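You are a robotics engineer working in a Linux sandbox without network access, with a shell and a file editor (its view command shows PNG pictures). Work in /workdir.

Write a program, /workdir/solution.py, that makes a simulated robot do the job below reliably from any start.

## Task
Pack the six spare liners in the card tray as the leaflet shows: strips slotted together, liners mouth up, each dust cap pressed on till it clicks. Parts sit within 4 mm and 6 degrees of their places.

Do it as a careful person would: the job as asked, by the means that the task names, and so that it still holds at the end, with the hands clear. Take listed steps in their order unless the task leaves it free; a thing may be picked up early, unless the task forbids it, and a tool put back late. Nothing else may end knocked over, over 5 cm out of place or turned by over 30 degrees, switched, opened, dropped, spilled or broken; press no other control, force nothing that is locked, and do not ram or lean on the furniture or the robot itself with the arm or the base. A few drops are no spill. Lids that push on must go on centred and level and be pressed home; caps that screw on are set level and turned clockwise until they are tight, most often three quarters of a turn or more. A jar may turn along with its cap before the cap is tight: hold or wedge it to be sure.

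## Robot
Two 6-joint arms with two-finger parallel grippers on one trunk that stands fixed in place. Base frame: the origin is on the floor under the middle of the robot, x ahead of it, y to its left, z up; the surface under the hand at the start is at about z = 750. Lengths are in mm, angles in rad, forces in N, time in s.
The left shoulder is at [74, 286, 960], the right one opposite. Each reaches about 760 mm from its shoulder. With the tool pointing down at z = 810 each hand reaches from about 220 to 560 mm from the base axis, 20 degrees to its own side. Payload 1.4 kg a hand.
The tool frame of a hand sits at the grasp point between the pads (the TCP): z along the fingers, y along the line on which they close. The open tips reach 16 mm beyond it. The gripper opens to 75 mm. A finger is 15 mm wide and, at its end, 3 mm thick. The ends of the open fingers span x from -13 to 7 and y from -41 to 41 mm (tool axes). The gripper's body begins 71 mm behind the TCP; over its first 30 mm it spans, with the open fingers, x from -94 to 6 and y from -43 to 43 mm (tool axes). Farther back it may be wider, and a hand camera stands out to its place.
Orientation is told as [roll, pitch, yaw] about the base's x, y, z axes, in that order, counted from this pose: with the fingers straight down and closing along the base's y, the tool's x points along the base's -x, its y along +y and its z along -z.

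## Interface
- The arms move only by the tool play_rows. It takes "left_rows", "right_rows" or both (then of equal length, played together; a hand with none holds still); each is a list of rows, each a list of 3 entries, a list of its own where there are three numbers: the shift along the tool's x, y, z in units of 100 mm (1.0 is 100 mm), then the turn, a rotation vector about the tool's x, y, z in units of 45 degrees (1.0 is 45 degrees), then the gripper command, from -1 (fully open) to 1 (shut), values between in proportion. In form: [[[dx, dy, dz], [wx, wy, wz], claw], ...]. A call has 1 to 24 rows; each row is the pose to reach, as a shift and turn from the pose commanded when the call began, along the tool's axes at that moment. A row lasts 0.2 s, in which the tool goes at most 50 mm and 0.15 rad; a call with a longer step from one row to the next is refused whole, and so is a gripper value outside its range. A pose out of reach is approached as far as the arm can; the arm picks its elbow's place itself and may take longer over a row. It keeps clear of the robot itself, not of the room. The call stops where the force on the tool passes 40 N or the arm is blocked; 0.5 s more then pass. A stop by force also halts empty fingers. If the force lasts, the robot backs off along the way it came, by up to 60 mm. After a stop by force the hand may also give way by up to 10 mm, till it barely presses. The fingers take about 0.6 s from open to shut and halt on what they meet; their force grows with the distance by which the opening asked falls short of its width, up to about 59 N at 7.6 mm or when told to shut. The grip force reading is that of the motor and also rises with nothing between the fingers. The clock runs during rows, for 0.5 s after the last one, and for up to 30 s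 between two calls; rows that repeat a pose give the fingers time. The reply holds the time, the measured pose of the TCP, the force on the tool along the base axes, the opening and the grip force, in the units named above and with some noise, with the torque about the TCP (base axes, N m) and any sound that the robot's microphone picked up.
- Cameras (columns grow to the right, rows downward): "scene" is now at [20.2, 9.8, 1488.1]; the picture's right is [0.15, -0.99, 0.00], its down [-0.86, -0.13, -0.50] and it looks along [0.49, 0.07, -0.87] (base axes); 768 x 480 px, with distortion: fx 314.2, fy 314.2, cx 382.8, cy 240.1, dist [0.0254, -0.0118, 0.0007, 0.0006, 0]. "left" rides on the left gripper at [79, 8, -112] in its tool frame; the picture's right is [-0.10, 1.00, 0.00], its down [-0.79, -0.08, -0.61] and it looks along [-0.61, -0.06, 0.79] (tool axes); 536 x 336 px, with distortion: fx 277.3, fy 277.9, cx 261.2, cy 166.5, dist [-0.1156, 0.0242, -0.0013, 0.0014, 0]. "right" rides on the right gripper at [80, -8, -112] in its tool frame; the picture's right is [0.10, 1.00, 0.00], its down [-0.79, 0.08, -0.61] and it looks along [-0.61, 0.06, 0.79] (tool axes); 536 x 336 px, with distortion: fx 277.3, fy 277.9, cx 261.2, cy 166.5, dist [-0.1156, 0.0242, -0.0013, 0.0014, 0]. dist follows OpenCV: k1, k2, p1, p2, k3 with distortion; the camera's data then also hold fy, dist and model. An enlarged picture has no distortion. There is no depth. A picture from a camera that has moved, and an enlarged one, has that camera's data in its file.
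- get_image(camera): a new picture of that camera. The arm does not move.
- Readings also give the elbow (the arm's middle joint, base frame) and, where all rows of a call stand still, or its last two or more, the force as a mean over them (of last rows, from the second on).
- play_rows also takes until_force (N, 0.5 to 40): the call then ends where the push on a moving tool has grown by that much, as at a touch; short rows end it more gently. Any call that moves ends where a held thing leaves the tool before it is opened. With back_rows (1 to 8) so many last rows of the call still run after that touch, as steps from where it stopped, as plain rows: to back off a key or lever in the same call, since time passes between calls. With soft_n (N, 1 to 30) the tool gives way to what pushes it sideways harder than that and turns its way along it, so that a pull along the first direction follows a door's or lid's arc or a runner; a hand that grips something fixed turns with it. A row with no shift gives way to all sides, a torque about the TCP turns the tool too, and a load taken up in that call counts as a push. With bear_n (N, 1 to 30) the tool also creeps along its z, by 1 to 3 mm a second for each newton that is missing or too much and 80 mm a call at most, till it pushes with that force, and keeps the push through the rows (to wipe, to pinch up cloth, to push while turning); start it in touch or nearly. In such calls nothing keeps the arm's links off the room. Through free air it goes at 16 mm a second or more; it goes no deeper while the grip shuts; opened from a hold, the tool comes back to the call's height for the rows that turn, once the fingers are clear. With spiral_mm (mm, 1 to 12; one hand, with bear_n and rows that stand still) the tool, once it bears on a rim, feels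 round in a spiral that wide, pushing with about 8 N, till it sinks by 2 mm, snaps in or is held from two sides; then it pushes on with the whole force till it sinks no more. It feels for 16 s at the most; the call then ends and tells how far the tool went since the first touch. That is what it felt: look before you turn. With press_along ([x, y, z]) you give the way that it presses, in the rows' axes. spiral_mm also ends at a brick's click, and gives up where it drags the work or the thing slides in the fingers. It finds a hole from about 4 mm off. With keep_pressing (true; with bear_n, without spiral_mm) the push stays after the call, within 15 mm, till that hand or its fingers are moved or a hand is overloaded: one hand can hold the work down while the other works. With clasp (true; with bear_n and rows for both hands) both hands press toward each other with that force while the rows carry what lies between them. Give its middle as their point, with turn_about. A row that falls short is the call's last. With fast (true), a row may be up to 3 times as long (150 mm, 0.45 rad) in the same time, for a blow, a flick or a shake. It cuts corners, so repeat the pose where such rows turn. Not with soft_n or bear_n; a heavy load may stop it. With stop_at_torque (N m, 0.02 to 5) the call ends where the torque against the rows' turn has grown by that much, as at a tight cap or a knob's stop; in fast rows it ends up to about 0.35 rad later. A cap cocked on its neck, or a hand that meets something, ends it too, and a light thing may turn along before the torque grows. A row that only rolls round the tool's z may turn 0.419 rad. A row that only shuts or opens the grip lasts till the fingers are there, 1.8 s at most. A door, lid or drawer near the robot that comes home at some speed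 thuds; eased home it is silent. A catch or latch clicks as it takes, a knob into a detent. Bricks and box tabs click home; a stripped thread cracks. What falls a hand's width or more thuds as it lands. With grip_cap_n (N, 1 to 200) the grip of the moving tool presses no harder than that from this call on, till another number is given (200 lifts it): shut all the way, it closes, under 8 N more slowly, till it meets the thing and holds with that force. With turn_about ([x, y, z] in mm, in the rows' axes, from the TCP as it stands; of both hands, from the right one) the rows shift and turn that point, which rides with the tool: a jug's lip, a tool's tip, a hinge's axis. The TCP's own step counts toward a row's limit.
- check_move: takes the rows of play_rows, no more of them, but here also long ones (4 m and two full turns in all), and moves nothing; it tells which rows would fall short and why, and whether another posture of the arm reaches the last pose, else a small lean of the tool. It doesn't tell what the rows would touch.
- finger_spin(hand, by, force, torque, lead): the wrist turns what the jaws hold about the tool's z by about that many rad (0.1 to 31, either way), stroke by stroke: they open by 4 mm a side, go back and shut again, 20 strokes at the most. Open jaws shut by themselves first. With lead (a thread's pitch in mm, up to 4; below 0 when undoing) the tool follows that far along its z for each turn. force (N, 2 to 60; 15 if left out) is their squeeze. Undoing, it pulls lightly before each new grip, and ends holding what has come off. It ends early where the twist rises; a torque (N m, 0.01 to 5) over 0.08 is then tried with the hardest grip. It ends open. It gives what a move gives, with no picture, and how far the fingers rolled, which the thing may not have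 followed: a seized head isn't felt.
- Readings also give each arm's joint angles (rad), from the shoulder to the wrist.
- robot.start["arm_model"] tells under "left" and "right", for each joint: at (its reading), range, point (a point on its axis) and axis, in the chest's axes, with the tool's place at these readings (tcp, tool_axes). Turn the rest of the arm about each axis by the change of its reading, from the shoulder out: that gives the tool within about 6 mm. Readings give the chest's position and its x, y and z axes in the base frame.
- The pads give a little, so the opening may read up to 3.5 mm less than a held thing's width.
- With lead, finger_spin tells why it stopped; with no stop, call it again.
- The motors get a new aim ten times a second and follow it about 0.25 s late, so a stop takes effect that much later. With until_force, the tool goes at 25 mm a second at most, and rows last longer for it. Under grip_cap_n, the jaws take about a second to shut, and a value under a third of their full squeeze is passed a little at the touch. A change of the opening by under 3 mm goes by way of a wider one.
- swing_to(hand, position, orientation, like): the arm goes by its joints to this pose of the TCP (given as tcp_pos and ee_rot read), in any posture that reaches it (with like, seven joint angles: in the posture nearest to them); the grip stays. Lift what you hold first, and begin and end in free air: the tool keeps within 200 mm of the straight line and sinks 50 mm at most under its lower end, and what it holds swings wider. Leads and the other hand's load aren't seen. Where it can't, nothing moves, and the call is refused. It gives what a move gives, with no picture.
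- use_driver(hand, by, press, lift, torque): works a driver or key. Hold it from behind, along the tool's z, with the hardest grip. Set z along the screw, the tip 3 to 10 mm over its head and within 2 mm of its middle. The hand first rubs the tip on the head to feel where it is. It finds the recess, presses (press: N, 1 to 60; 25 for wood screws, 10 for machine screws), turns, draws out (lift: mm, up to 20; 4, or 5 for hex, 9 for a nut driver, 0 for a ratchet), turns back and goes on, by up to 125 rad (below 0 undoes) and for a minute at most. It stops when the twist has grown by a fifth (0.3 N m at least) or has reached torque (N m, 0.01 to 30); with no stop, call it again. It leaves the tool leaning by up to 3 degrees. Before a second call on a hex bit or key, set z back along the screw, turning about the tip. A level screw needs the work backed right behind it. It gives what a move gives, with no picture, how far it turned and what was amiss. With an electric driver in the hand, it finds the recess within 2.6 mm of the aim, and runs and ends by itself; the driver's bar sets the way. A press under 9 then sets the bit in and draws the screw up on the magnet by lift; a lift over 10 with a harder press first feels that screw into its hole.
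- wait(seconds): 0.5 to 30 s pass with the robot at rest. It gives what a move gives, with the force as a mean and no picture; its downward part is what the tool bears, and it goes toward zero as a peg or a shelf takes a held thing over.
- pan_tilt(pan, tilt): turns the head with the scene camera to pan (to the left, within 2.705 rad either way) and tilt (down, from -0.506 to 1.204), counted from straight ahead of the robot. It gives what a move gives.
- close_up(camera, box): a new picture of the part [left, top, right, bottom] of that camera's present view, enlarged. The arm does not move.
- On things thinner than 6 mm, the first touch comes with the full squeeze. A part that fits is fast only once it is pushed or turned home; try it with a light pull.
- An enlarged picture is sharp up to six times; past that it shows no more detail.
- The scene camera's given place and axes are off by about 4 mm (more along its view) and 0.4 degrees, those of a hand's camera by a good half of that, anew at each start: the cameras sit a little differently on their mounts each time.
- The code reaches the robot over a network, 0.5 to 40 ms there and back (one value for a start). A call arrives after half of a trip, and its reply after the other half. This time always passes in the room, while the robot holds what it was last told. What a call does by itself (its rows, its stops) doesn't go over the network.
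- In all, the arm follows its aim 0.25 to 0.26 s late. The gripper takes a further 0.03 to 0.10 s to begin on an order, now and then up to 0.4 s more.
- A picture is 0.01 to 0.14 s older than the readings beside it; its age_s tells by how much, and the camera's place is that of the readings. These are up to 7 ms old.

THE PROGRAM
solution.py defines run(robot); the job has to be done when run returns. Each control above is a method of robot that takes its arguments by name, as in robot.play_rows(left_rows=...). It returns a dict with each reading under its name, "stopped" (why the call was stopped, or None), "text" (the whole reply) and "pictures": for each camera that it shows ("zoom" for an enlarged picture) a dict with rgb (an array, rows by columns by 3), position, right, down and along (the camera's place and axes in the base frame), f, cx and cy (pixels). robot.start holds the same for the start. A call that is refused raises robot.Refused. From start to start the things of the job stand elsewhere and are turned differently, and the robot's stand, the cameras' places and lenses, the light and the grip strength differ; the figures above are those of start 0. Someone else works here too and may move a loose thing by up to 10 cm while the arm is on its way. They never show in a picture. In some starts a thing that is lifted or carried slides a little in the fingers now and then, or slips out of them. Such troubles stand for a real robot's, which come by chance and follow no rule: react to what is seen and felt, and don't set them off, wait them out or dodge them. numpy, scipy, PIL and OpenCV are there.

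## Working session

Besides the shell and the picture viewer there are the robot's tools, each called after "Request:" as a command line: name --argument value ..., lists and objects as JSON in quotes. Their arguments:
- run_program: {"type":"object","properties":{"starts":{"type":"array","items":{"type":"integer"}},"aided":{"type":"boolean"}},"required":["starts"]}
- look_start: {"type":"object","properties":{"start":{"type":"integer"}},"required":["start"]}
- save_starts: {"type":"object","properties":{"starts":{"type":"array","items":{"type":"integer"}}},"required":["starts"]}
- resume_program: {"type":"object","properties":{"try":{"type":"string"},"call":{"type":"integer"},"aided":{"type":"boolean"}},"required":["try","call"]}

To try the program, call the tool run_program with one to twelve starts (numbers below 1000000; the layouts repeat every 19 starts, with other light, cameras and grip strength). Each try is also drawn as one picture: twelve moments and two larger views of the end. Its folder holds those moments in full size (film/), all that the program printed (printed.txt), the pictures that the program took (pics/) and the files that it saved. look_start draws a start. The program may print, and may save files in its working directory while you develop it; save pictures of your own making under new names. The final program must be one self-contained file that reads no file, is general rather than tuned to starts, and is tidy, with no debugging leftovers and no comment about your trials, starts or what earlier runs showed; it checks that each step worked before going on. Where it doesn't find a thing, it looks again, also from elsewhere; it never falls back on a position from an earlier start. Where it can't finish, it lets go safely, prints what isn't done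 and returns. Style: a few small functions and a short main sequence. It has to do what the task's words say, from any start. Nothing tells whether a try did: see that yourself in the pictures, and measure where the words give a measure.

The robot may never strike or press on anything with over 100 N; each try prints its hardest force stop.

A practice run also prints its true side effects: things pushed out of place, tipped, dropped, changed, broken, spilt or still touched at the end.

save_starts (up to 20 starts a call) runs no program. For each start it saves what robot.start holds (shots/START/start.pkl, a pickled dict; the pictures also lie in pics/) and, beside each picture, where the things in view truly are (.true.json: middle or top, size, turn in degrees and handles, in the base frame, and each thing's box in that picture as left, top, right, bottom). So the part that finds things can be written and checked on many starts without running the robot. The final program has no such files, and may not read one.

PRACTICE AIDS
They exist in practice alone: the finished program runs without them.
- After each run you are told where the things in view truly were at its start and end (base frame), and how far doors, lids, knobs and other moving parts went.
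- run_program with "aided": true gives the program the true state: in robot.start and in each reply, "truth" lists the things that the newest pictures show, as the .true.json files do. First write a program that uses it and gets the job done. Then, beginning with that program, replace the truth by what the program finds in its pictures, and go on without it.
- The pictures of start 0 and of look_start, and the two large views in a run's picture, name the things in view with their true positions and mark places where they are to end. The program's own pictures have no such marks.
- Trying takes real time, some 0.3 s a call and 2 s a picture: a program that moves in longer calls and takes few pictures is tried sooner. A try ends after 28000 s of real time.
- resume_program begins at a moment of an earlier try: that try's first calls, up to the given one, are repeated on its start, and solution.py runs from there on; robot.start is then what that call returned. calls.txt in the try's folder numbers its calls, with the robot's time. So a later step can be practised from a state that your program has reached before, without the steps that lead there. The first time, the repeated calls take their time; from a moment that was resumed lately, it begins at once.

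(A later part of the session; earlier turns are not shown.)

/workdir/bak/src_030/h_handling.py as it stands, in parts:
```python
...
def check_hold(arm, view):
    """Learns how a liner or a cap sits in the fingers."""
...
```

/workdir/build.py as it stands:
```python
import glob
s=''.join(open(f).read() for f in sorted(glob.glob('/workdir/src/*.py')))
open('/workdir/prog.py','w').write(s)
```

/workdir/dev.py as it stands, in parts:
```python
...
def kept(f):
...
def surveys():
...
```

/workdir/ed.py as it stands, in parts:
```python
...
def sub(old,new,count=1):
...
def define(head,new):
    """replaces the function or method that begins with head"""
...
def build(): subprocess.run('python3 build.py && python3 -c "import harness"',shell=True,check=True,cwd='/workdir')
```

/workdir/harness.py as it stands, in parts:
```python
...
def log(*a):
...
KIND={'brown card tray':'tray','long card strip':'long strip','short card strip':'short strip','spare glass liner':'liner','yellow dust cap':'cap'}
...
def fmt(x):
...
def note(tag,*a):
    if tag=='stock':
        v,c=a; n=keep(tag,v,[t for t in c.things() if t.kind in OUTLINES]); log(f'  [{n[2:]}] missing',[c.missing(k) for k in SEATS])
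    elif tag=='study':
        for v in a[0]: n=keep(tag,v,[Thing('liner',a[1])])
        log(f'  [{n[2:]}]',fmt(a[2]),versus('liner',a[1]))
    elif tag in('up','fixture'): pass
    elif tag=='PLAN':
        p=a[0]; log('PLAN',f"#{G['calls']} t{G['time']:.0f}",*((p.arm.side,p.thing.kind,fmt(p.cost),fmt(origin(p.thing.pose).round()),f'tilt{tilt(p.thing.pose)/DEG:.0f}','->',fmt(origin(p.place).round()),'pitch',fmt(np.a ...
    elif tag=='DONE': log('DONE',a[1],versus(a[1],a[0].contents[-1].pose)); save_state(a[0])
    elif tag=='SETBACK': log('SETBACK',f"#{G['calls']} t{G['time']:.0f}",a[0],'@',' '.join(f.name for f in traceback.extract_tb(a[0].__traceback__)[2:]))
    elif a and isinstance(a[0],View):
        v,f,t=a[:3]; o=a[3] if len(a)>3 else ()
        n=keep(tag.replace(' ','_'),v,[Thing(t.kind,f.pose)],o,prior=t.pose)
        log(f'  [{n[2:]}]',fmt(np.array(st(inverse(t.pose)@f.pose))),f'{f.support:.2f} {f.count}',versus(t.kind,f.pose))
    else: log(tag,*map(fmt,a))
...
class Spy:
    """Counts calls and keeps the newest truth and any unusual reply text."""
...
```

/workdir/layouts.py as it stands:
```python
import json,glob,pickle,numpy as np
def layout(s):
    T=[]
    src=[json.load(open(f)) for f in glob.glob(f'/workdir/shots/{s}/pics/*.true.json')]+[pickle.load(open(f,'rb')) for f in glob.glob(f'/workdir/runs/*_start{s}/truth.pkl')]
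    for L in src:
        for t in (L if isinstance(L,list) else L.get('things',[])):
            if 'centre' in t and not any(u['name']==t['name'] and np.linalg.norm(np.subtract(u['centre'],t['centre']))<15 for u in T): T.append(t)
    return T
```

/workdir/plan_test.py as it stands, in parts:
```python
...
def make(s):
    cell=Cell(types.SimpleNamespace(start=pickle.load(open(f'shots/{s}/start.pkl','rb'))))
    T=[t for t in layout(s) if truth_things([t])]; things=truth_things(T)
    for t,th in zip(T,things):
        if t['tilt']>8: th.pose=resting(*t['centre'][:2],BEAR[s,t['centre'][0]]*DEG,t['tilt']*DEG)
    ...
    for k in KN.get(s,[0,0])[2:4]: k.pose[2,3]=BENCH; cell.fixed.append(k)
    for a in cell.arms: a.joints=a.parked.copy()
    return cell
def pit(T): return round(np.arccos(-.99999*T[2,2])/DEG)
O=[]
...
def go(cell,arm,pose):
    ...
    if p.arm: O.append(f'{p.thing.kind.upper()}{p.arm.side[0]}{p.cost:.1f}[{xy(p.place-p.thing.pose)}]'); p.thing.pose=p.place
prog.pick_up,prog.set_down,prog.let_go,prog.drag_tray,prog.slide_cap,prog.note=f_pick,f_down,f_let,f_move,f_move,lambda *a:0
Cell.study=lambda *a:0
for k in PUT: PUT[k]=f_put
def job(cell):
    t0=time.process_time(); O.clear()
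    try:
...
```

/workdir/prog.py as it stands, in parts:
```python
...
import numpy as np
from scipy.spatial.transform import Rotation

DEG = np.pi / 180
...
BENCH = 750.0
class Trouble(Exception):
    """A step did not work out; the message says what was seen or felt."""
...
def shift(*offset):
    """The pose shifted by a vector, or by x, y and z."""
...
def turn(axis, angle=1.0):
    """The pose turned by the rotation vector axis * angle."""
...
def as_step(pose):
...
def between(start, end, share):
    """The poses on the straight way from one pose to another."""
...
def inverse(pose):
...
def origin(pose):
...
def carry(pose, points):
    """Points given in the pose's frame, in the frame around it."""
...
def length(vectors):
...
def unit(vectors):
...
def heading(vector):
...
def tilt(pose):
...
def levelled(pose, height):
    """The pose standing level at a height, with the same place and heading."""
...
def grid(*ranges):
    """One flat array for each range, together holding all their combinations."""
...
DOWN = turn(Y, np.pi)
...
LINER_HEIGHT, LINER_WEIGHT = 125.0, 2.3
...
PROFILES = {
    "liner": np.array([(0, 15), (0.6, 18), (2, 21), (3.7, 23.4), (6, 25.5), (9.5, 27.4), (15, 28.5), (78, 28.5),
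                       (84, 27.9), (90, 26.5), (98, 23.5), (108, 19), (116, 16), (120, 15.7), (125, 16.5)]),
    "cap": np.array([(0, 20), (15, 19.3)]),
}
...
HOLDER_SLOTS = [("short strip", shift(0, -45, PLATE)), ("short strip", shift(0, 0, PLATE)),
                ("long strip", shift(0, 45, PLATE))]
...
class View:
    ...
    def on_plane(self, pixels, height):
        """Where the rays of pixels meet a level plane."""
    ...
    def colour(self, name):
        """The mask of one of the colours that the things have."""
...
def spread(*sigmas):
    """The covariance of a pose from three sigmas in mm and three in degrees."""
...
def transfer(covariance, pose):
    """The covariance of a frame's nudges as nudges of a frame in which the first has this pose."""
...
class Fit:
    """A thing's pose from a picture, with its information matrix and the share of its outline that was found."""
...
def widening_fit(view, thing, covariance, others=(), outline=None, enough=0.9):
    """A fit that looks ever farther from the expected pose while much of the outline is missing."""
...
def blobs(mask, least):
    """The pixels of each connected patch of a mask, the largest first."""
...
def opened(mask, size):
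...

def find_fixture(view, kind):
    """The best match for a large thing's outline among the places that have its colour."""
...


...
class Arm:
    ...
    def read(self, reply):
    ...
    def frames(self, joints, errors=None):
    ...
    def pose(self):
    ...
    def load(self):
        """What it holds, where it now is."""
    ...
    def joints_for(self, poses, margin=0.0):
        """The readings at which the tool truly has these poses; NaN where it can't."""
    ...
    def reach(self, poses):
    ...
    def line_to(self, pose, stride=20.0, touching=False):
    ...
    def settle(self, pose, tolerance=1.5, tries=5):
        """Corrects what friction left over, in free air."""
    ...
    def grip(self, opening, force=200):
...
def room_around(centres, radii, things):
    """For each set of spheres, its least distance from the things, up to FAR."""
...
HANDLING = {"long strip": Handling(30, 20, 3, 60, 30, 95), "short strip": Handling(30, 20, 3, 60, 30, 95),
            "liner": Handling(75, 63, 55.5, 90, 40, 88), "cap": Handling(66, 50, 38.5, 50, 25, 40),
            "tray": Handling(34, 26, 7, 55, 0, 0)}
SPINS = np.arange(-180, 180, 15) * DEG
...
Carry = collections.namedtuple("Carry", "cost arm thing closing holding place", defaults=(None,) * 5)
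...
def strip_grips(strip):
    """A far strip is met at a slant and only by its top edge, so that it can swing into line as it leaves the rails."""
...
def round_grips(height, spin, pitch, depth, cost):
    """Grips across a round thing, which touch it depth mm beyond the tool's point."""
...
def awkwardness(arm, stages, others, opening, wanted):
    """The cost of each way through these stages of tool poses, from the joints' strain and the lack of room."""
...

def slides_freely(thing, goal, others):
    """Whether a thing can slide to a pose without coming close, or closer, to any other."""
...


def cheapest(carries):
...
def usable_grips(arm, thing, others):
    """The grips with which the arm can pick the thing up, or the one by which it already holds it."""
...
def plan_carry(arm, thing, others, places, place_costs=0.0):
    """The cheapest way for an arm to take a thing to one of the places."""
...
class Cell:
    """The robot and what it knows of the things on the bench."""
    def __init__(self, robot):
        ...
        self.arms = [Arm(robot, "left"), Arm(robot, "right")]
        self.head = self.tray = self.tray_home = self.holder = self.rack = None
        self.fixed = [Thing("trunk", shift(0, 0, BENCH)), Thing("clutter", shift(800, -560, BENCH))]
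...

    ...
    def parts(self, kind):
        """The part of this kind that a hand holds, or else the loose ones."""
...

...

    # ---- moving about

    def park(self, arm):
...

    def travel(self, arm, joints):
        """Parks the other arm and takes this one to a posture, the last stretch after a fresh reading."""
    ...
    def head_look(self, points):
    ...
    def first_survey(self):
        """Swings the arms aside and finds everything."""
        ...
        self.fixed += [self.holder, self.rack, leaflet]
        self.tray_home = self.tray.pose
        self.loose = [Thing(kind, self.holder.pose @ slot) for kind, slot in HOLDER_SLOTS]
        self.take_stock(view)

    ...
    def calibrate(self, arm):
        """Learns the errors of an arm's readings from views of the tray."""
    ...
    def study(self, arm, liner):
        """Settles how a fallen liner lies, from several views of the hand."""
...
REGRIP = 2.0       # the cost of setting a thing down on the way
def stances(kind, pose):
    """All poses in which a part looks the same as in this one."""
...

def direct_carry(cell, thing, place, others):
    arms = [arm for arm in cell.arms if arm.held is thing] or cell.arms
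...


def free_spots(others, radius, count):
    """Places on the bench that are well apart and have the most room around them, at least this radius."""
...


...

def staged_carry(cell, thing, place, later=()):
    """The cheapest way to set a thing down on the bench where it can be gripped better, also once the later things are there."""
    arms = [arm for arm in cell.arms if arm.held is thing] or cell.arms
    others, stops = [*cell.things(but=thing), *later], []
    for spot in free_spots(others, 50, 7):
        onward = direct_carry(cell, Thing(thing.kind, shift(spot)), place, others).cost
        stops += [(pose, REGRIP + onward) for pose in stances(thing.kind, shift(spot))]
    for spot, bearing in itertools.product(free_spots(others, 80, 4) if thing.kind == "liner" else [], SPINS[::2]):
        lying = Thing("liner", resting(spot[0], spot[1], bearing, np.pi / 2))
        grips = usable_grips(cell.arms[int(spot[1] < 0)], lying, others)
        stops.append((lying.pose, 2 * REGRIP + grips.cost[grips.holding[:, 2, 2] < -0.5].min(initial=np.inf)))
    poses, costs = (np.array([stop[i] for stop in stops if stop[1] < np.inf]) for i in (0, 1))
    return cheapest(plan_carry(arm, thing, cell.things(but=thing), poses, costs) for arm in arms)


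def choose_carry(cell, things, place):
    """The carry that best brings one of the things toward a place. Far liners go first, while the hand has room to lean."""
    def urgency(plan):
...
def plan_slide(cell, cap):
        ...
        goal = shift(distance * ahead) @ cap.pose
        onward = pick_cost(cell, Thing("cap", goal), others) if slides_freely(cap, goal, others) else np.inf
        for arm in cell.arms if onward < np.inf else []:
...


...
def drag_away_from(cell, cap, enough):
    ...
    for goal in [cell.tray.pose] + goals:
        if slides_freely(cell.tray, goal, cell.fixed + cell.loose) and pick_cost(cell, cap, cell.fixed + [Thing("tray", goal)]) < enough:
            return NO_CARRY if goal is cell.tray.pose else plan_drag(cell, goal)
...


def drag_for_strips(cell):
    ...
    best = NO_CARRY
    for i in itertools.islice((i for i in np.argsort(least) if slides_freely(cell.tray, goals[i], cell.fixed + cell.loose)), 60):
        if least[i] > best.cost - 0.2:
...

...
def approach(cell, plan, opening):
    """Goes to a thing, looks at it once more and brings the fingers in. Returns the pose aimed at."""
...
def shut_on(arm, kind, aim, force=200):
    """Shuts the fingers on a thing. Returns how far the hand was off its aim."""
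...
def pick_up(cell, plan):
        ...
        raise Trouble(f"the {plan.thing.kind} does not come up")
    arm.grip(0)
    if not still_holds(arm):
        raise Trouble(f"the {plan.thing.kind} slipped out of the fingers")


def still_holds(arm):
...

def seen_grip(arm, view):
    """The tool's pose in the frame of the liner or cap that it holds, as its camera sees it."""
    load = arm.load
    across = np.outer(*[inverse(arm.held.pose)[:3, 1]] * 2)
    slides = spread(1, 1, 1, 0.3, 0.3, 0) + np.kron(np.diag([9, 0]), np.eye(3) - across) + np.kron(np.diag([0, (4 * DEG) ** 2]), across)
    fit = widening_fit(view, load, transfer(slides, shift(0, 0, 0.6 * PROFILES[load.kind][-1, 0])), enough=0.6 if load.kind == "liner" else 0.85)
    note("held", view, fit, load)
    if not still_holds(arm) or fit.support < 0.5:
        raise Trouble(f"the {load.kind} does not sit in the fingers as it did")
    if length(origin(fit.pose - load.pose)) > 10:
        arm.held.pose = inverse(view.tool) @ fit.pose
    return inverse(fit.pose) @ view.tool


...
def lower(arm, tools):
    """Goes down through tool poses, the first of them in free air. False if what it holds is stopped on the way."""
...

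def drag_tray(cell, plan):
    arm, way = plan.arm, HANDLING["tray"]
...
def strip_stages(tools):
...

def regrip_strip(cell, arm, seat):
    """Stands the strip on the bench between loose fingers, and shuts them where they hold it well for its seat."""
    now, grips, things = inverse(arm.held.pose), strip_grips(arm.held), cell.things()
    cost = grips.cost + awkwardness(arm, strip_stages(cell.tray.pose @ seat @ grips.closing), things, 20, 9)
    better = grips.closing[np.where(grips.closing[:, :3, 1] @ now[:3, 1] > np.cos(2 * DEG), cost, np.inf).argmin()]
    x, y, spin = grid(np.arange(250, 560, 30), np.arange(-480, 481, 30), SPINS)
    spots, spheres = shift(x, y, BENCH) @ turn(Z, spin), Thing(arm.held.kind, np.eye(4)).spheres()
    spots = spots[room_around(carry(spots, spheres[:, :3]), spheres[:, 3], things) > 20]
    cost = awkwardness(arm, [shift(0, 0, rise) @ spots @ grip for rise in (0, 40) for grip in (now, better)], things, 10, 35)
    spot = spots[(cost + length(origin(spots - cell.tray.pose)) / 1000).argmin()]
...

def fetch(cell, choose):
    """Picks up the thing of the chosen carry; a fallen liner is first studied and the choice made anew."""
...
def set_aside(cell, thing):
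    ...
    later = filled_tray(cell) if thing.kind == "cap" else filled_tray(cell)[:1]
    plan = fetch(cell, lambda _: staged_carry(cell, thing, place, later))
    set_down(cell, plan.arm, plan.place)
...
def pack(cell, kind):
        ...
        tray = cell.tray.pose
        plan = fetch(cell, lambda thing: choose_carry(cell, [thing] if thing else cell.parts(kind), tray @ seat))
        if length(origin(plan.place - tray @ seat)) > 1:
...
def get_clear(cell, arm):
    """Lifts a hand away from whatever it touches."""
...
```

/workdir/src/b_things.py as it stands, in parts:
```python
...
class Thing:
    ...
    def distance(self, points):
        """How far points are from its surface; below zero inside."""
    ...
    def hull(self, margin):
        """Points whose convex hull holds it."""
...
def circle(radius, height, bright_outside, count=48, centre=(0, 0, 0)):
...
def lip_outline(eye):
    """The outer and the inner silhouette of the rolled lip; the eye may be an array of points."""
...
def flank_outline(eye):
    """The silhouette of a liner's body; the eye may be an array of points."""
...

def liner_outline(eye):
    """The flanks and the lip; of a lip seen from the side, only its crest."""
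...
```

View /workdir/v/a.png

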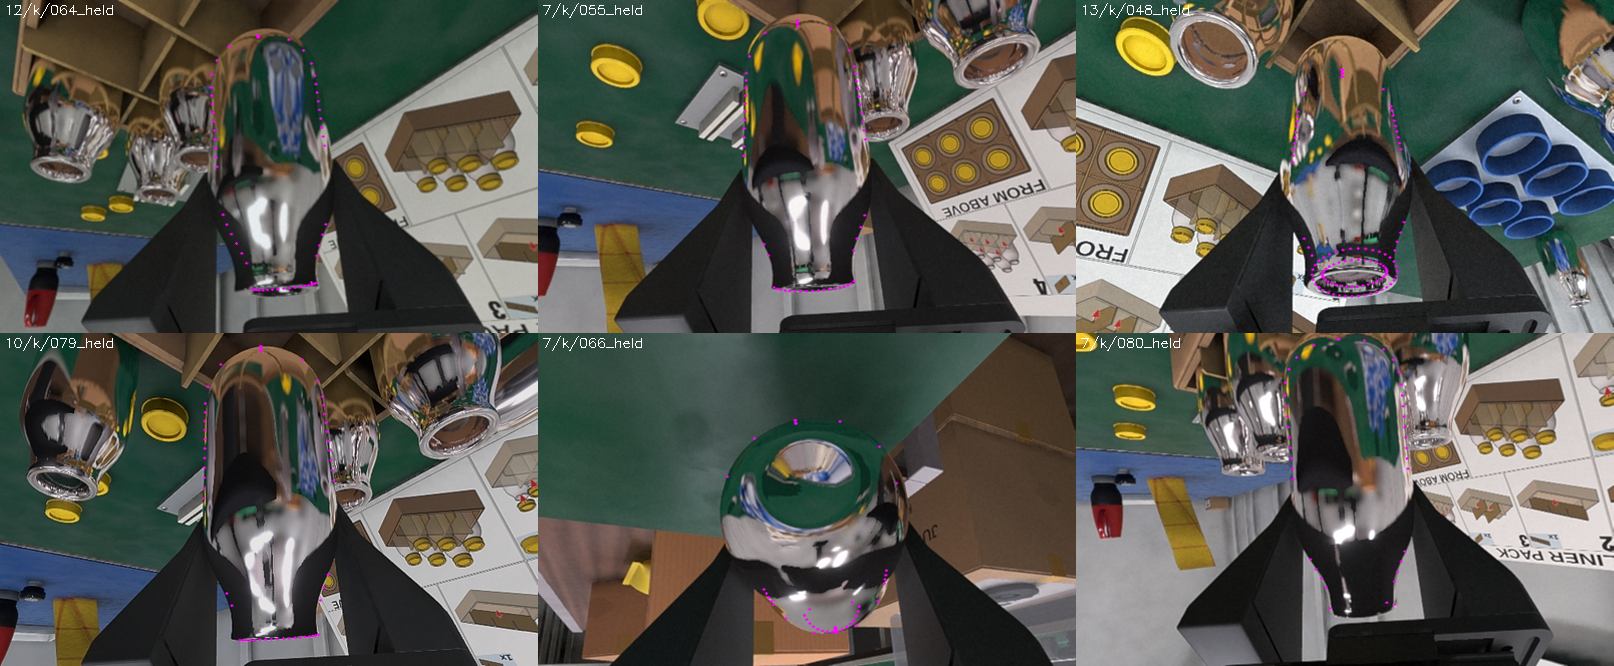

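```bash
cd /workdir && cat > t.py <<'E'
from dev import *
import re
from multiprocessing import Pool
F=[]
for f in sorted(glob.glob('runs/03[0-3]_start*/k/*_held.pkl')):
    d=pickle.load(open(f,'rb'))
    if d['things'][0].kind=='liner': F.append(f)
def heel_outline(eye):
    rings=np.array([circle(np.interp(h,*PROFILES['liner'].T),h,0,72) for h in np.linspace(0.2,3.7,40)**2])
    normals=np.cross(rings[...,3:6],np.gradient(rings[...,:3],axis=0))
    rays=rings[...,:3]-eye
    facing=(normals*rays).sum(-1)<0
    on=facing!=np.vstack([facing[:1],facing[:-1]])
    return np.c_[rings[on][:,:3],unit(np.cross(normals,rays))[on],0*rays[on]]
def new_outline(eye):
    e=liner_outline(eye)
    return np.vstack([e[e[:,2]>15],heel_outline(eye)])
def one(f):
    v,d=kept(f); load=Thing('liner',d['prior']); g=inverse(load.pose)@v.tool
    across=np.outer(g[:3,1],g[:3,1]); out=[]
    for outline,side,en in ((None,3,.6),(new_outline,3,.7),(new_outline,1,.7)):
        slides=spread(1,1,3 if side==1 else 1,.3,.3,0)+np.kron(np.diag([side**2,0]),np.eye(3)-across)+np.kron(np.diag([0,(4*DEG)**2]),across)
        fit=widening_fit(v,load,transfer(slides,shift(0,0,75)),outline=outline,enough=en)
        s=as_step(inverse(load.pose)@fit.pose); a=unit(g[:3,0]*[1,1,0])
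        out.append([s[:3]@a,s[:3]@g[:3,1],s[2],s[3:]@g[:3,1]/DEG,fit.support*10])
    return out
with Pool(2) as p: R=np.array(p.map(one,F))
ok=np.array([not re.search('033_start7/k/0(66|68|7)|033_start12/k/072|031_start10/k/0(79|82)',f) for f in F])
for k in range(3): print(R[ok,k].mean(0),R[ok,k].std(0),np.abs(R[ok,k]).max(0),R[ok,k,4].min())
for f,r,o in zip(F,R,ok):
    if not o or abs(r[2,0])>4 or r[2,4]<6.5: print(f[5:-9],*r)
E
python3 t.py | head -40
```

```text
[-2.  -0.2 -0.1 -0.4  7.3] [3.6 0.8 1.5 3.  0.7] [ 9.3  2.3  5.4 12.1  9.3] 6.111111111111112
[-1.8 -0.3 -0.3 -1.   7.7] [2.6 0.8 1.6 2.  0.5] [6.9 3.1 4.9 5.2 9.3] 6.486486486486487
[-2.1 -0.2 -0.4 -1.3  7.7] [2.9 0.8 1.6 2.2 0.7] [12.7  2.2  5.   9.1  9.6] 5.9375
030_start0/k/074 [-1.3  1.6 -0.4  1.9  7.1] [-6.4  1.  -1.1 -4.   7.6] [-6.4  1.  -1.  -4.5  7.4]
030_start0/k/083 [-3.8  0.2  0.3 -4.2  8.1] [-4.3  0.4  0.4 -4.8  8. ] [-4.1  0.5  0.2 -3.8  8.3]
030_start13/k/045 [-4.1 -0.6 -1.5 -3.4  7.5] [-4.5 -0.6 -1.6 -3.7  8.2] [-4.4 -0.6 -1.5 -3.5  8. ]
030_start13/k/051 [ 5.4 -0.6  0.4  2.9  8.5] [ 5.  -0.4  0.4  2.3  8.9] [ 5.4 -0.5  0.4  3.2  8.7]
030_start13/k/060 [-6.6 -0.8  1.2 -3.2  7.8] [-4.4 -0.2  1.4 -2.9  8.9] [-4.5 -0.2  1.4 -3.1  8.7]
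030_start16/k/057 [-9.3 -0.9  0.1 -1.4  8.5] [-3.2 -1.4 -0.5  1.3  7.2] [-4.1  0.5 -0.5 -2.3  6.6]
030_start16/k/075 [-7.  -0.4 -1.5 -2.1  6.5] [-4.3  0.1 -2.5  5.2  7.3] [-4.1  0.1 -2.7  6.   7.9]
030_start3/k/048 [ 3.6  0.5 -0.7  1.7  7.8] [ 4.   0.3 -0.7  2.2  8.3] [ 4.2  0.3 -0.7  2.8  8.6]
030_start3/k/054 [-4.3  0.7  1.7 -4.5  7.2] [-4.4  1.   1.7 -4.5  8. ] [-4.1  1.   1.6 -3.5  8.3]
030_start3/k/057 [-2.5 -0.1 -0.5 -1.9  6.8] [-3.7  1.2 -3.2 -0.   7.2] [-4.2  1.3 -2.2 -3.3  7.3]
031_start10/k/079 [10.7  0.5  2.8  3.7  7.6] [10.2  0.7  2.7  3.3  8. ] [ 7.6  1.2 -1.5  4.5  7.9]
031_start10/k/082 [9.8 0.  3.  3.2 8.9] [12.   0.9  3.3  3.2  7.9] [-0.8 -0.2  2.   0.2  7.3]
031_start14/k/049 [-8.3 -1.   3.  -3.1  7. ] [-5.3 -0.2  2.4 -2.5  6.5] [-5.7 -0.2  2.3 -3.4  6.2]
031_start14/k/055 [5.2 0.3 2.  2.  6.1] [ 6.9 -0.1  2.   2.7  7.4] [1.7 0.1 2.3 1.2 6.1]
033_start12/k/055 [-7.7  0.5 -1.6 -1.3  6.2] [-6.5 -3.1 -1.3  1.9  7.6] [-3.8  0.3 -2.  -2.   5.9]
033_start12/k/061 [-4.5  0.2  0.6 -4.5  8.4] [-4.3 -0.1  0.2 -3.   7.3] [-6.7 -0.4 -2.4 -4.3  7.5]
033_start12/k/064 [-2.1 -1.8 -1.7 12.1  6.5] [-5.1  0.7 -1.2 -2.8  7.2] [-5.5  0.6 -1.3 -3.6  6.8]
033_start12/k/072 [ 20.2   0.9  15.4 -17.6   5.9] [ 6.1  0.   6.5 -4.5  6.5] [ 6.2  0.   6.5 -4.5  6.8]
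033_start7/k/061 [-5.9  1.5 -0.9  5.1  7.8] [-5.1  0.7 -0.9  0.7  8. ] [-4.9  0.8 -0.8  1.   8. ]
033_start7/k/066 [10.9 -1.3 11.7 -7.5  4.8] [ 4.3 -0.1  5.7 -4.6  6.3] [ 4.2 -0.1  5.7 -4.5  6.2]
033_start7/k/068 [-6.  -1.1  4.   7.   4.8] [ 4.8 -0.1  6.2 -4.8  6.6] [ 5.  -0.1  6.4 -4.9  6.6]
033_start7/k/070 [10.6 -1.3 11.6 -7.4  4.7] [ 4.2 -0.1  5.7 -4.6  6.7] [ 4.6 -0.1  6.  -4.7  6.8]
033_start7/k/072 [-6.4 -1.3  4.   7.2  4.4] [ 4.3 -0.1  5.8 -4.6  6.5] [ 4.6 -0.1  6.1 -4.7  6.2]
033_start7/k/074 [10.5 -1.4 11.5 -7.3  5.3] [ 4.3 -0.1  5.8 -4.6  6.6] [ 4.5 -0.1  6.  -4.7  6.3]
033_start7/k/080 [-6.7 -0.8  5.4  0.3  7.2] [-3.7 -0.6  4.2  1.3  7.4] [-12.7  -1.2   1.8  -9.1   7.4]
```

```bash
cd /workdir && cp -r src bak/src_033 && cat > t.py <<'E'
from ed import *
sub("from scipy.spatial.transform import Rotation","from scipy.spatial import ConvexHull\nfrom scipy.spatial.transform import Rotation")
define("def liner_outline(",'''
def heel_outline(eye):
    """The silhouette of a liner's rounded foot."""
    rings = np.array([circle(np.interp(height, *PROFILES["liner"].T), height, 0, 72) for height in np.linspace(0.2, 3.7, 40) ** 2])
    normals, rays = np.cross(rings[..., 3:6], np.gradient(rings[..., :3], axis=0)), rings[..., :3] - eye
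    facing = (normals * rays).sum(-1) < 0
    rings[..., 3:6] = unit(np.cross(normals, rays))
    return rings[1:][facing[1:] != facing[:-1]]


def liner_outline(eye):
    """The foot, the flanks and the lip; of a lip seen from the side, only its crest."""
    lip, flanks, above = lip_outline(eye), flank_outline(eye), unit(eye - LINER_HEIGHT * Z)[2]
    if above < 0.4:
        lip = lip[(lip[:, 2] > LINER_HEIGHT - 2) & (above * (lip[:, :2] @ eye[:2]) < 0) & (above > -0.8)]
    return np.vstack([lip, flanks[flanks[:, 2] > 15], heel_outline(eye)])
''')
define("def seen_grip(",'''
def seen_grip(arm, view):
    """The tool's pose in the frame of the liner or cap that it holds, as far as its camera can tell."""
    load = arm.load
    across = np.outer(*[inverse(arm.held.pose)[:3, 1]] * 2)
    slides = spread(1, 1, 1, 0.3, 0.3, 0) + np.kron(np.diag([9, 0]), np.eye(3) - across) + np.kron(np.diag([0, (4 * DEG) ** 2]), across)
    fit = widening_fit(view, load, transfer(slides, shift(0, 0, 0.6 * PROFILES[load.kind][-1, 0])), enough=0.7 if load.kind == "liner" else 0.85)
    note("held", view, fit, load)
    check_hold(arm)
    if fit.support > 0.7 and length(origin(fit.pose - load.pose)) > 10:
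        arm.held.pose = inverse(view.tool) @ fit.pose
    return inverse(fit.pose) @ view.tool if fit.support > 0.55 else inverse(arm.held.pose)
''')
sub('''    arm.grip(0)
    if not still_holds(arm):
        raise Trouble(f"the {plan.thing.kind} slipped out of the fingers")
''','''    arm.grip(0)
    check_hold(arm)
''')
sub('''def seen_grip(''','''def check_hold(arm):
    if not still_holds(arm):
        raise Trouble(f"the {arm.held.kind} slipped out of the fingers")


def seen_grip(''')
# bench
sub('''def find_fixture(''','''def find_bench(view):
    """The edges of the bench's green top, each as its outward normal and offset."""
    patches = blobs(opened(view.colour("green"), 9), 400)
    if not patches:
        raise Trouble("the bench is not in sight")
    return ConvexHull(view.on_plane(cv2.convexHull(patches[0])[:, 0], BENCH)[:, :2]).equations


def find_fixture(''')
sub("self.head = self.tray = ","self.head = self.bench = self.tray = ")
sub('''        self.tray_home = self.tray.pose
''','''        self.bench, self.tray_home = find_bench(view), self.tray.pose
''')
sub('''    # ---- moving about
''','''    def inset(self, points):
        """How far points are from the bench's edge."""
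        return -(points[..., :2] @ self.bench[:, :2].T + self.bench[:, 2]).max(-1)

    # ---- moving about
''')
define("def slides_freely(","")
define("def free_spots(",'''
def free_spots(cell, others, count):
    """Places on the bench that are well apart and have the most room around them."""
    spots = np.stack(grid(np.arange(270, 580, 20), np.arange(-330, 540, 20), [BENCH]), -1)
    room = np.min([thing.distance(spots + 10 * Z) for thing in others], 0)
    order = np.argsort(length(spots[:, :2] - [370, 100]) / 8 - np.minimum(room, 110))
    spots, chosen = spots[order[(room[order] > 50) & (cell.inset(spots[order]) > 60)]], []
    while len(spots) and len(chosen) < count:
        chosen.append(spots[0])
        spots = spots[length(spots - spots[0]) > 85]
    return chosen


def slides_freely(cell, thing, goal):
    """Whether a thing can slide to a pose without coming close, or closer, to any other or to the bench's edge."""
    spheres = Thing(thing.kind, np.eye(4)).spheres()
    way = carry(between(thing.pose, goal, np.linspace(0, 1, 9)), spheres[:, :3])
    others = cell.fixed + cell.loose if thing is cell.tray else cell.things(but=thing)
    rooms = np.array([room_around(way, spheres[:, 3], [other]) for other in others] + [cell.inset(way).min(1) - 20])
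    return (rooms >= np.minimum(rooms[:, :1] - 0.5, 12)).all()
''')
sub("slides_freely(cap, goal, others)","slides_freely(cell, cap, goal)")
sub("slides_freely(cell.tray, goal, cell.fixed + cell.loose)","slides_freely(cell, cell.tray, goal)")
sub("slides_freely(cell.tray, goals[i], cell.fixed + cell.loose)","slides_freely(cell, cell.tray, goals[i])")
define("def direct_carry(",'''
def arms_for(cell, thing):
    return [arm for arm in cell.arms if arm.held is thing] or cell.arms


def direct_carry(cell, thing, place, others):
    return cheapest(plan_carry(arm, thing, others, stances(thing.kind, place)) for arm in arms_for(cell, thing))
''')
define("def staged_carry(",'''
def staged_carry(cell, thing, place, later=()):
    """The cheapest way to stand a thing on the bench where it can be gripped better, also once the later things are there.

    A carry without a place only picks up a fallen liner, which then needs another grip.
    """
    others, stops = cell.things(but=thing), []
    for spot in free_spots(cell, [*others, *later], 8):
        onward = direct_carry(cell, Thing(thing.kind, shift(spot)), place, [*others, *later]).cost
        stops += [(pose, REGRIP + onward) for pose in stances(thing.kind, shift(spot)) if onward < np.inf]
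    poses, costs = (np.array([stop[i] for stop in stops]) for i in (0, 1))
    plans = [plan_carry(arm, thing, others, poses, costs) for arm in arms_for(cell, thing)]
    for arm in arms_for(cell, thing):
        if thing.kind == "liner" and (thing is arm.held or tilt(thing.pose) > 10 * DEG):
            plans += [Carry(3 * REGRIP + cost + (grip[2, 0] > 0), arm, thing, grip, grip) for grip, _, cost in zip(*usable_grips(arm, thing, others))]
    return cheapest(plans)
''')
sub('''def drag_tray(''','''def regrip(cell, arm, stance, grips, costs):
    """Rests what the hand holds on the bench between loose fingers, and shuts them in one of these grips."""
    now, kind, things = inverse(arm.held.pose), arm.held.kind, cell.things()
    opening, spheres = HANDLING[kind].width + 8, Thing(kind, np.eye(4)).spheres()
    x, y, spin = grid(np.arange(250, 600, 30), np.arange(-480, 541, 30), SPINS)
    spots = shift(x, y, BENCH) @ turn(Z, spin) @ stance
    centres = carry(spots, spheres[:, :3])
    spots = spots[(room_around(centres, spheres[:, 3], things) > 15) & (cell.inset(centres).min(1) > 50)]
    efforts = np.array([awkwardness(arm, [spots @ grip, shift(0, 0, 40) @ spots @ grip], things, opening, 25) for grip in [now, *grips]])
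    total = efforts[0] + efforts[1:] + costs[:, None] + length(origin(spots - cell.tray.pose)) / 1000
    if total.min(initial=np.inf) == np.inf:
        raise Trouble(f"there is no room to grip the {kind} anew")
    better, spot = grips[total.min(1).argmin()], spots[total.min(0).argmin()]
    note("REGRIP", origin(spot), total.min(), tilt(np.array([now, better]) @ DOWN) / DEG)
    cell.travel(arm, arm.reach(shift(0, 0, 40) @ spot @ now))
    lower(arm, shift(0, 0, [10, -5]) @ spot @ now)
    spot, arm.held = levelled(arm.load.pose @ inverse(stance), BENCH) @ stance, None
    arm.grip(opening)
    arm.line_to(spot @ better, 5)
    arm.settle(spot @ better, 2.0, 3)
    arm.held = Thing(kind, inverse(better @ shut_on(arm, kind, spot @ better)))
    arm.line_to(shift(0, 0, 45) @ spot @ better, 6)


def regrip_liner(cell, arm):
    """Lays the liner down and grips it from nearer its mouth."""
    now = inverse(arm.held.pose)
    facing = turn(Z, heading(now[:3, 1]) - 90 * DEG)
    side, pitches = np.sign(now[2, 0]), np.array([40, 47, 55]) * DEG
    stance = shift(0, 0, PROFILES["liner"][:, 1].max()) @ turn(Y, -side * 90 * DEG) @ shift(0, 0, -LINER_HEIGHT / 2) @ inverse(facing)
    regrip(cell, arm, stance, facing @ round_grips(78, 0, side * pitches, 4, 0).closing, 6 * pitches)


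def drag_tray(''')
define("def regrip_strip(",'''
def regrip_strip(cell, arm, seat):
    """Stands the strip on the bench and grips it so as to suit its seat."""
    grips = strip_grips(arm.held)
    costs = grips.cost + awkwardness(arm, strip_stages(cell.tray.pose @ seat @ grips.closing), cell.things(), 20, 9)
    costs[grips.closing[:, :3, 1] @ inverse(arm.held.pose)[:3, 1] < np.cos(2 * DEG)] = np.inf
    best = np.argsort(costs)[:3]
    regrip(cell, arm, np.eye(4), grips.closing[best], costs[best])
''')
define("def fetch(",'''
def fetch(cell, things, choose):
    """Picks up one of the things, as chosen. A fallen liner is first studied, and may need a second grip."""
    plan = choose(things)
    if plan.arm and plan.thing is not plan.arm.held and tilt(plan.thing.pose) > 10 * DEG:
        cell.study(plan.arm, plan.thing)
        plan = choose([plan.thing])
    note("PLAN", plan)
    if plan.arm and plan.thing is not plan.arm.held:
        pick_up(cell, plan)
    if plan.arm and plan.place is None:
        regrip_liner(cell, plan.arm)
        plan = choose([plan.arm.held])
        note("PLAN", plan)
    if plan.place is None:
        raise Trouble(f"no arm can carry the next {things[0].kind}")
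    return plan
''')
sub("fetch(cell, lambda _: staged_carry(cell, thing, place, later))","fetch(cell, [thing], lambda things: staged_carry(cell, things[0], place, later))")
sub("fetch(cell, lambda thing: choose_carry(cell, [thing] if thing else cell.parts(kind), tray @ seat))","fetch(cell, cell.parts(kind), lambda things: choose_carry(cell, things, tray @ seat))")
build()
s=open('harness.py').read()
s=s.replace("        p=a[0]; log('PLAN'","        p=a[0]; p=p._replace(place=np.eye(4)) if p.place is None else p; log('PLAN'")
open('harness.py','w').write(s)
E
python3 t.py && cat > t.py <<'E'
from dev import *
B={}
V={s%19:v for s,v in surveys()}
for f in sorted(glob.glob('runs/03[0-3]_start*/k/001_stock.pkl')): V[int(f.split('start')[1].split('/')[0])%19]=kept(f)[0]
for s in sorted(V):
    e=B[s]=find_bench(V[s]); ins=lambda p:-(np.array(p)@e[:,:2].T+e[:,2]).max(-1)
    print(s,'front',(380-ins([[380,-300],[380,0],[380,350]])).round(),'left',round(540+ins([550,540])))
pickle.dump(B,open('v/bench.pkl','wb'))
E
python3 t.py
```

```text
0 front [228. 227. 226.] left 564
1 front [273. 272. 271.] left 703
2 front [281. 282. 284.] left 712
3 front [222. 222. 222.] left 665
4 front [333. 334. 334.] left 756
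5 front [233. 233. 233.] left 661
6 front [226. 225. 224.] left 625
7 front [229. 229. 229.] left 673
8 front [271. 270. 269.] left 657
9 front [189. 189. 189.] left 714
10 front [242. 230. 230.] left 763
11 front [218. 223. 229.] left 717
12 front [271. 269. 267.] left 609
13 front [179. 179. 178.] left 665
14 front [279. 278. 277.] left 758
15 front [233. 235. 237.] left 712
16 front [233. 234. 235.] left 554
17 front [250. 250. 250.] left 661
18 front [274. 275. 277.] left 655
```

```bash
cd /workdir && python3 - <<'E'
s=open('plan_test.py').read()
s=s.replace("    for a in cell.arms: a.joints=a.parked.copy()\n","    for a in cell.arms: a.joints=a.parked.copy()\n    cell.bench=pickle.load(open('v/bench.pkl','rb'))[s]\n")
s=s.replace("f_pick,f_down,f_let,f_move,f_move,lambda *a:0","f_pick,f_down,f_let,f_move,f_move,lambda *a:a[0]=='REGRIP' and O.append(f'REGRIP{a[1][:2].round()}{a[2]:.1f}{a[3].round()}')")
s=s.replace("Cell.study=lambda *a:0","""Cell.study=lambda *a:0
def f_travel(cell,arm,q): go(cell,arm,arm.frames(q)[-1])
def f_line(arm,pose,*a,**k): arm.joints=arm.reach(between(arm.pose,pose,np.linspace(.25,1,4)))[-1]
Cell.travel=f_travel; Arm.line_to=Arm.settle=f_line; Arm.grip=lambda *a:0; prog.shut_on=lambda *a:np.eye(4)""")
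open('plan_test.py','w').write(s)
E
timeout 570 python3 plan_test.py 7 10 11 12 15 17 2>&1 | cut -c1-400 | head -40
```

```text
7: | r0.5/30 | r0.9/30 r0.8/20 | | l0.2/35 l0.3/30 l0.2/30 l0.3/30 l0.2/30 l6.7/125f REGRIP[310. 268.]6.1[125.  55.] | l0.0/10 l0.0/5 l0.2/20 r0.2/25 r0.1/20 r0.0/15 71s
10: l2.2/25f>l290,-70 TRAYl5.8[0,-40] | r0.8/30 | r0.8/25 r0.8/20 | | TRAYl0.0[0,32] l0.2/35 l0.3/30 l0.3/30 l0.3/30 l0.2/30 l6.5/105f REGRIP[280. 298.]6.1[105.  55.]>l530,250 l0.2/30 | l0.0/10 l0.0/10 l0.0/10 l0.2/25 r0.2/25 l0.9/10 93s
11: TRAYl6.4[-20,-40] | r0.5/40 | r1.1/40 r0.8/25 | | TRAYl0.0[16,32] l0.2/40 l0.2/30 l0.2/30 l0.3/30 l0.2/30 l6.5/85f REGRIP[326. 210.]6.0[85. 55.] | l0.1/20 l0.0/10 l0.2/25 l0.1/15 r0.5/35 r0.2/25 70s
12: TRAYl13.9[-40,-20] | r3.8/20 | r0.9/30 r1.6/20 | | TRAYl0.0[32,16] l0.3/45 l0.2/30 l0.2/30 l0.2/30 l0.2/30 l7.5/125f REGRIP[356. 210.]6.1[125.  55.]>l330,90 l0.2/30 | l0.1/20 r0.3/30 r0.3/30 r0.1/20 r0.1/20 r0.0/10 76s
15: TRAYl5.4[-40,-20] | r0.4/35 | r0.8/25 r0.8/20 | l2.5/35>c310,530 | TRAYl0.0[32,16] l0.4/50 l0.3/30 l0.8/50 l0.3/30 l0.2/30 l7.4/75f REGRIP[326. 210.]4.4[75. 40.]>l310,290 l0.2/30 | l0.0/10 l0.0/10 l0.0/10 l0.1/20 r0.2/25 r0.1/20 90s
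17: TRAYl5.8[-40,-20] | r0.6/35 | r0.8/25 r0.8/20 | | TRAYl0.0[32,16] l0.2/35 l0.3/35 l0.2/30 l0.3/30 r0.2/30 l6.6/105f REGRIP[310. 208.]6.1[105.  55.]>l310,530 l0.2/30 | l0.3/30 l0.0/15 l0.3/30 r0.5/35 r0.3/25 r0.1/20 75s
```

```bash
cd /workdir && cat > solution.py <<'E'
import sys; sys.path.insert(0,'/workdir')
from harness import *
def run(robot):
    robot=Spy(robot); n=int(os.getcwd().split('start')[1])//19
    try:
        cell=Cell(robot); cell.first_survey(); arm=cell.arms[1]; cell.calibrate(arm)
        force,extra_depth=[(3,0),(8,0),(3,8),(6,5)][n%4]
        log('VARIANT',force,extra_depth)
        for strip in sorted([t for t in cell.loose if 'strip' in t.kind],key=lambda t:-t.pose[0,3])[:2]:
            g=usable_grips(arm,strip,cell.things(but=strip)); dz=shift(0,0,-extra_depth)
            plan=Carry(0,arm,strip,dz@g.closing[0],dz@g.holding[0])
            log('PICK',strip.kind,fmt(origin(strip.pose)),'slant',fmt(np.arcsin(g.closing[0][2,1])/DEG),'pitch',fmt(np.arcsin(g.holding[0][2,0])/DEG),fmt(origin(g.closing[0])),'q',fmt(arm.joints_for(strip.pose@plan.closing)*10))
            aim=approach(cell,plan,30)
            def tell(tag):
                cell.head_look(strip.hull(60))
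                t=min([t for t in G['truth'] if KIND.get(t['name'])==strip.kind],key=lambda t:abs(t['centre'][0]-strip.pose[0,3]))
                log('T',tag,'hand',fmt(origin(arm.pose-aim)),'w',arm.width,'strip',t['centre'],t['tilt'],t['yaw'])
            tell('at'); miss=shut_on(arm,strip.kind,aim,force); tell('shut')
            arm.held=Thing(strip.kind,inverse(plan.holding@miss)); cell.loose.remove(strip)
            try:
                for h in (3,10,17,26,40):
                    arm.line_to(shift(0,0,h)@aim,4,touching=True); tell(h)
                arm.grip(0); tell('full'); log('T est',fmt(carry(arm.load.pose,33*Z)))
                cell.travel(arm,arm.parked)
            except Trouble as e: log('T TROUBLE',e)
            arm.held=None; arm.grip(75); get_clear(cell,arm)
    except Exception: log(traceback.format_exc())
E
cat > t.py <<'E'
from dev import *
for f in sorted(glob.glob('runs/03[0-3]_start*/k/*_stock.pkl')):
    v,d=kept(f); holder=[t for t in d['things'] if t.kind=='holder'][0]; known=[t for t in d['things'] if not('strip' in t.kind and holder.distance(origin(t.pose))<5)]
    T=[t for t in d['truth'] if 'strip' in t['name']]; out=[]
    for kind,slot in HOLDER_SLOTS:
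        th=Thing(kind,holder.pose@slot); fit=Fit(v,th,spread(4,1,1,3,.2,.5),known)
        there=any(length(t['centre']-carry(th.pose,33*Z))<20 for t in T)
        out.append(f'{"Y" if there else "-"}{fit.support:.2f}/{fit.count}')
        if fit.support>.6: known.append(th)
    print(f[5:-10],*out)
E
python3 t.py | head -40
```

```text
030_start0/k/001 Y0.90/141 Y0.93/144 Y0.84/163
030_start0/k/028 Y0.87/135 Y0.89/139 -0.20/38
030_start0/k/042 Y0.85/134 Y0.87/135 -0.20/38
030_start13/k/001 Y0.96/150 Y0.99/155 Y1.00/198
030_start13/k/085 -0.32/51 -0.33/52 -0.14/30
030_start16/k/001 Y0.88/141 Y0.91/141 Y0.89/173
030_start16/k/046 -0.26/41 -0.24/38 -0.14/29
030_start16/k/066 -0.25/39 -0.29/45 -0.10/21
030_start16/k/092 -0.27/42 -0.24/38 -0.08/17
030_start16/k/094 -0.25/40 -0.24/38 -0.07/15
030_start16/k/096 -0.26/41 -0.27/42 -0.07/14
030_start16/k/098 -0.25/39 -0.24/38 -0.07/14
030_start16/k/100 -0.25/39 -0.25/40 -0.08/16
030_start3/k/001 Y0.96/150 Y0.94/145 Y1.00/198
031_start1/k/001 Y0.98/153 Y0.98/150 Y1.00/200
031_start10/k/001 Y1.00/157 Y1.00/155 Y1.00/200
031_start10/k/098 -0.36/56 -0.44/69 -0.30/63
031_start14/k/001 Y1.00/157 Y1.00/152 Y1.00/201
031_start14/k/089 -0.35/55 -0.39/62 -0.14/30
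031_start14/k/093 -0.29/45 -0.39/62 -0.11/23
031_start14/k/097 -0.34/54 -0.44/69 -0.13/28
031_start14/k/101 -0.32/50 -0.39/62 -0.13/28
031_start14/k/105 -0.38/60 -0.38/59 -0.15/31
031_start4/k/001 Y0.91/143 Y1.00/150 Y1.00/201
031_start4/k/018 Y0.93/146 Y1.00/150 Y1.00/201
031_start4/k/112 -0.36/56 -0.38/59 -0.12/25
031_start4/k/116 -0.40/63 -0.46/72 -0.09/18
031_start4/k/120 -0.36/56 -0.41/65 -0.10/20
031_start4/k/124 -0.36/57 -0.46/72 -0.11/23
031_start4/k/128 -0.35/55 -0.36/57 -0.10/20
032_start14/k/096 -0.31/49 -0.40/63 -0.14/30
033_start1/k/001 Y0.97/153 Y0.98/150 Y1.00/200
033_start1/k/091 -0.30/47 -0.33/51 -0.05/11
033_start1/k/096 -0.31/49 -0.33/52 -0.08/16
033_start1/k/101 -0.32/51 -0.32/51 -0.08/16
033_start1/k/106 -0.29/46 -0.33/52 -0.03/7
033_start1/k/111 -0.29/45 -0.32/51 -0.06/13
033_start12/k/001 Y0.87/136 Y0.91/140 Y0.99/197
033_start12/k/077 -0.28/44 -0.29/45 -0.07/14
033_start12/k/079 -0.23/36 -0.29/46 -0.07/15
```

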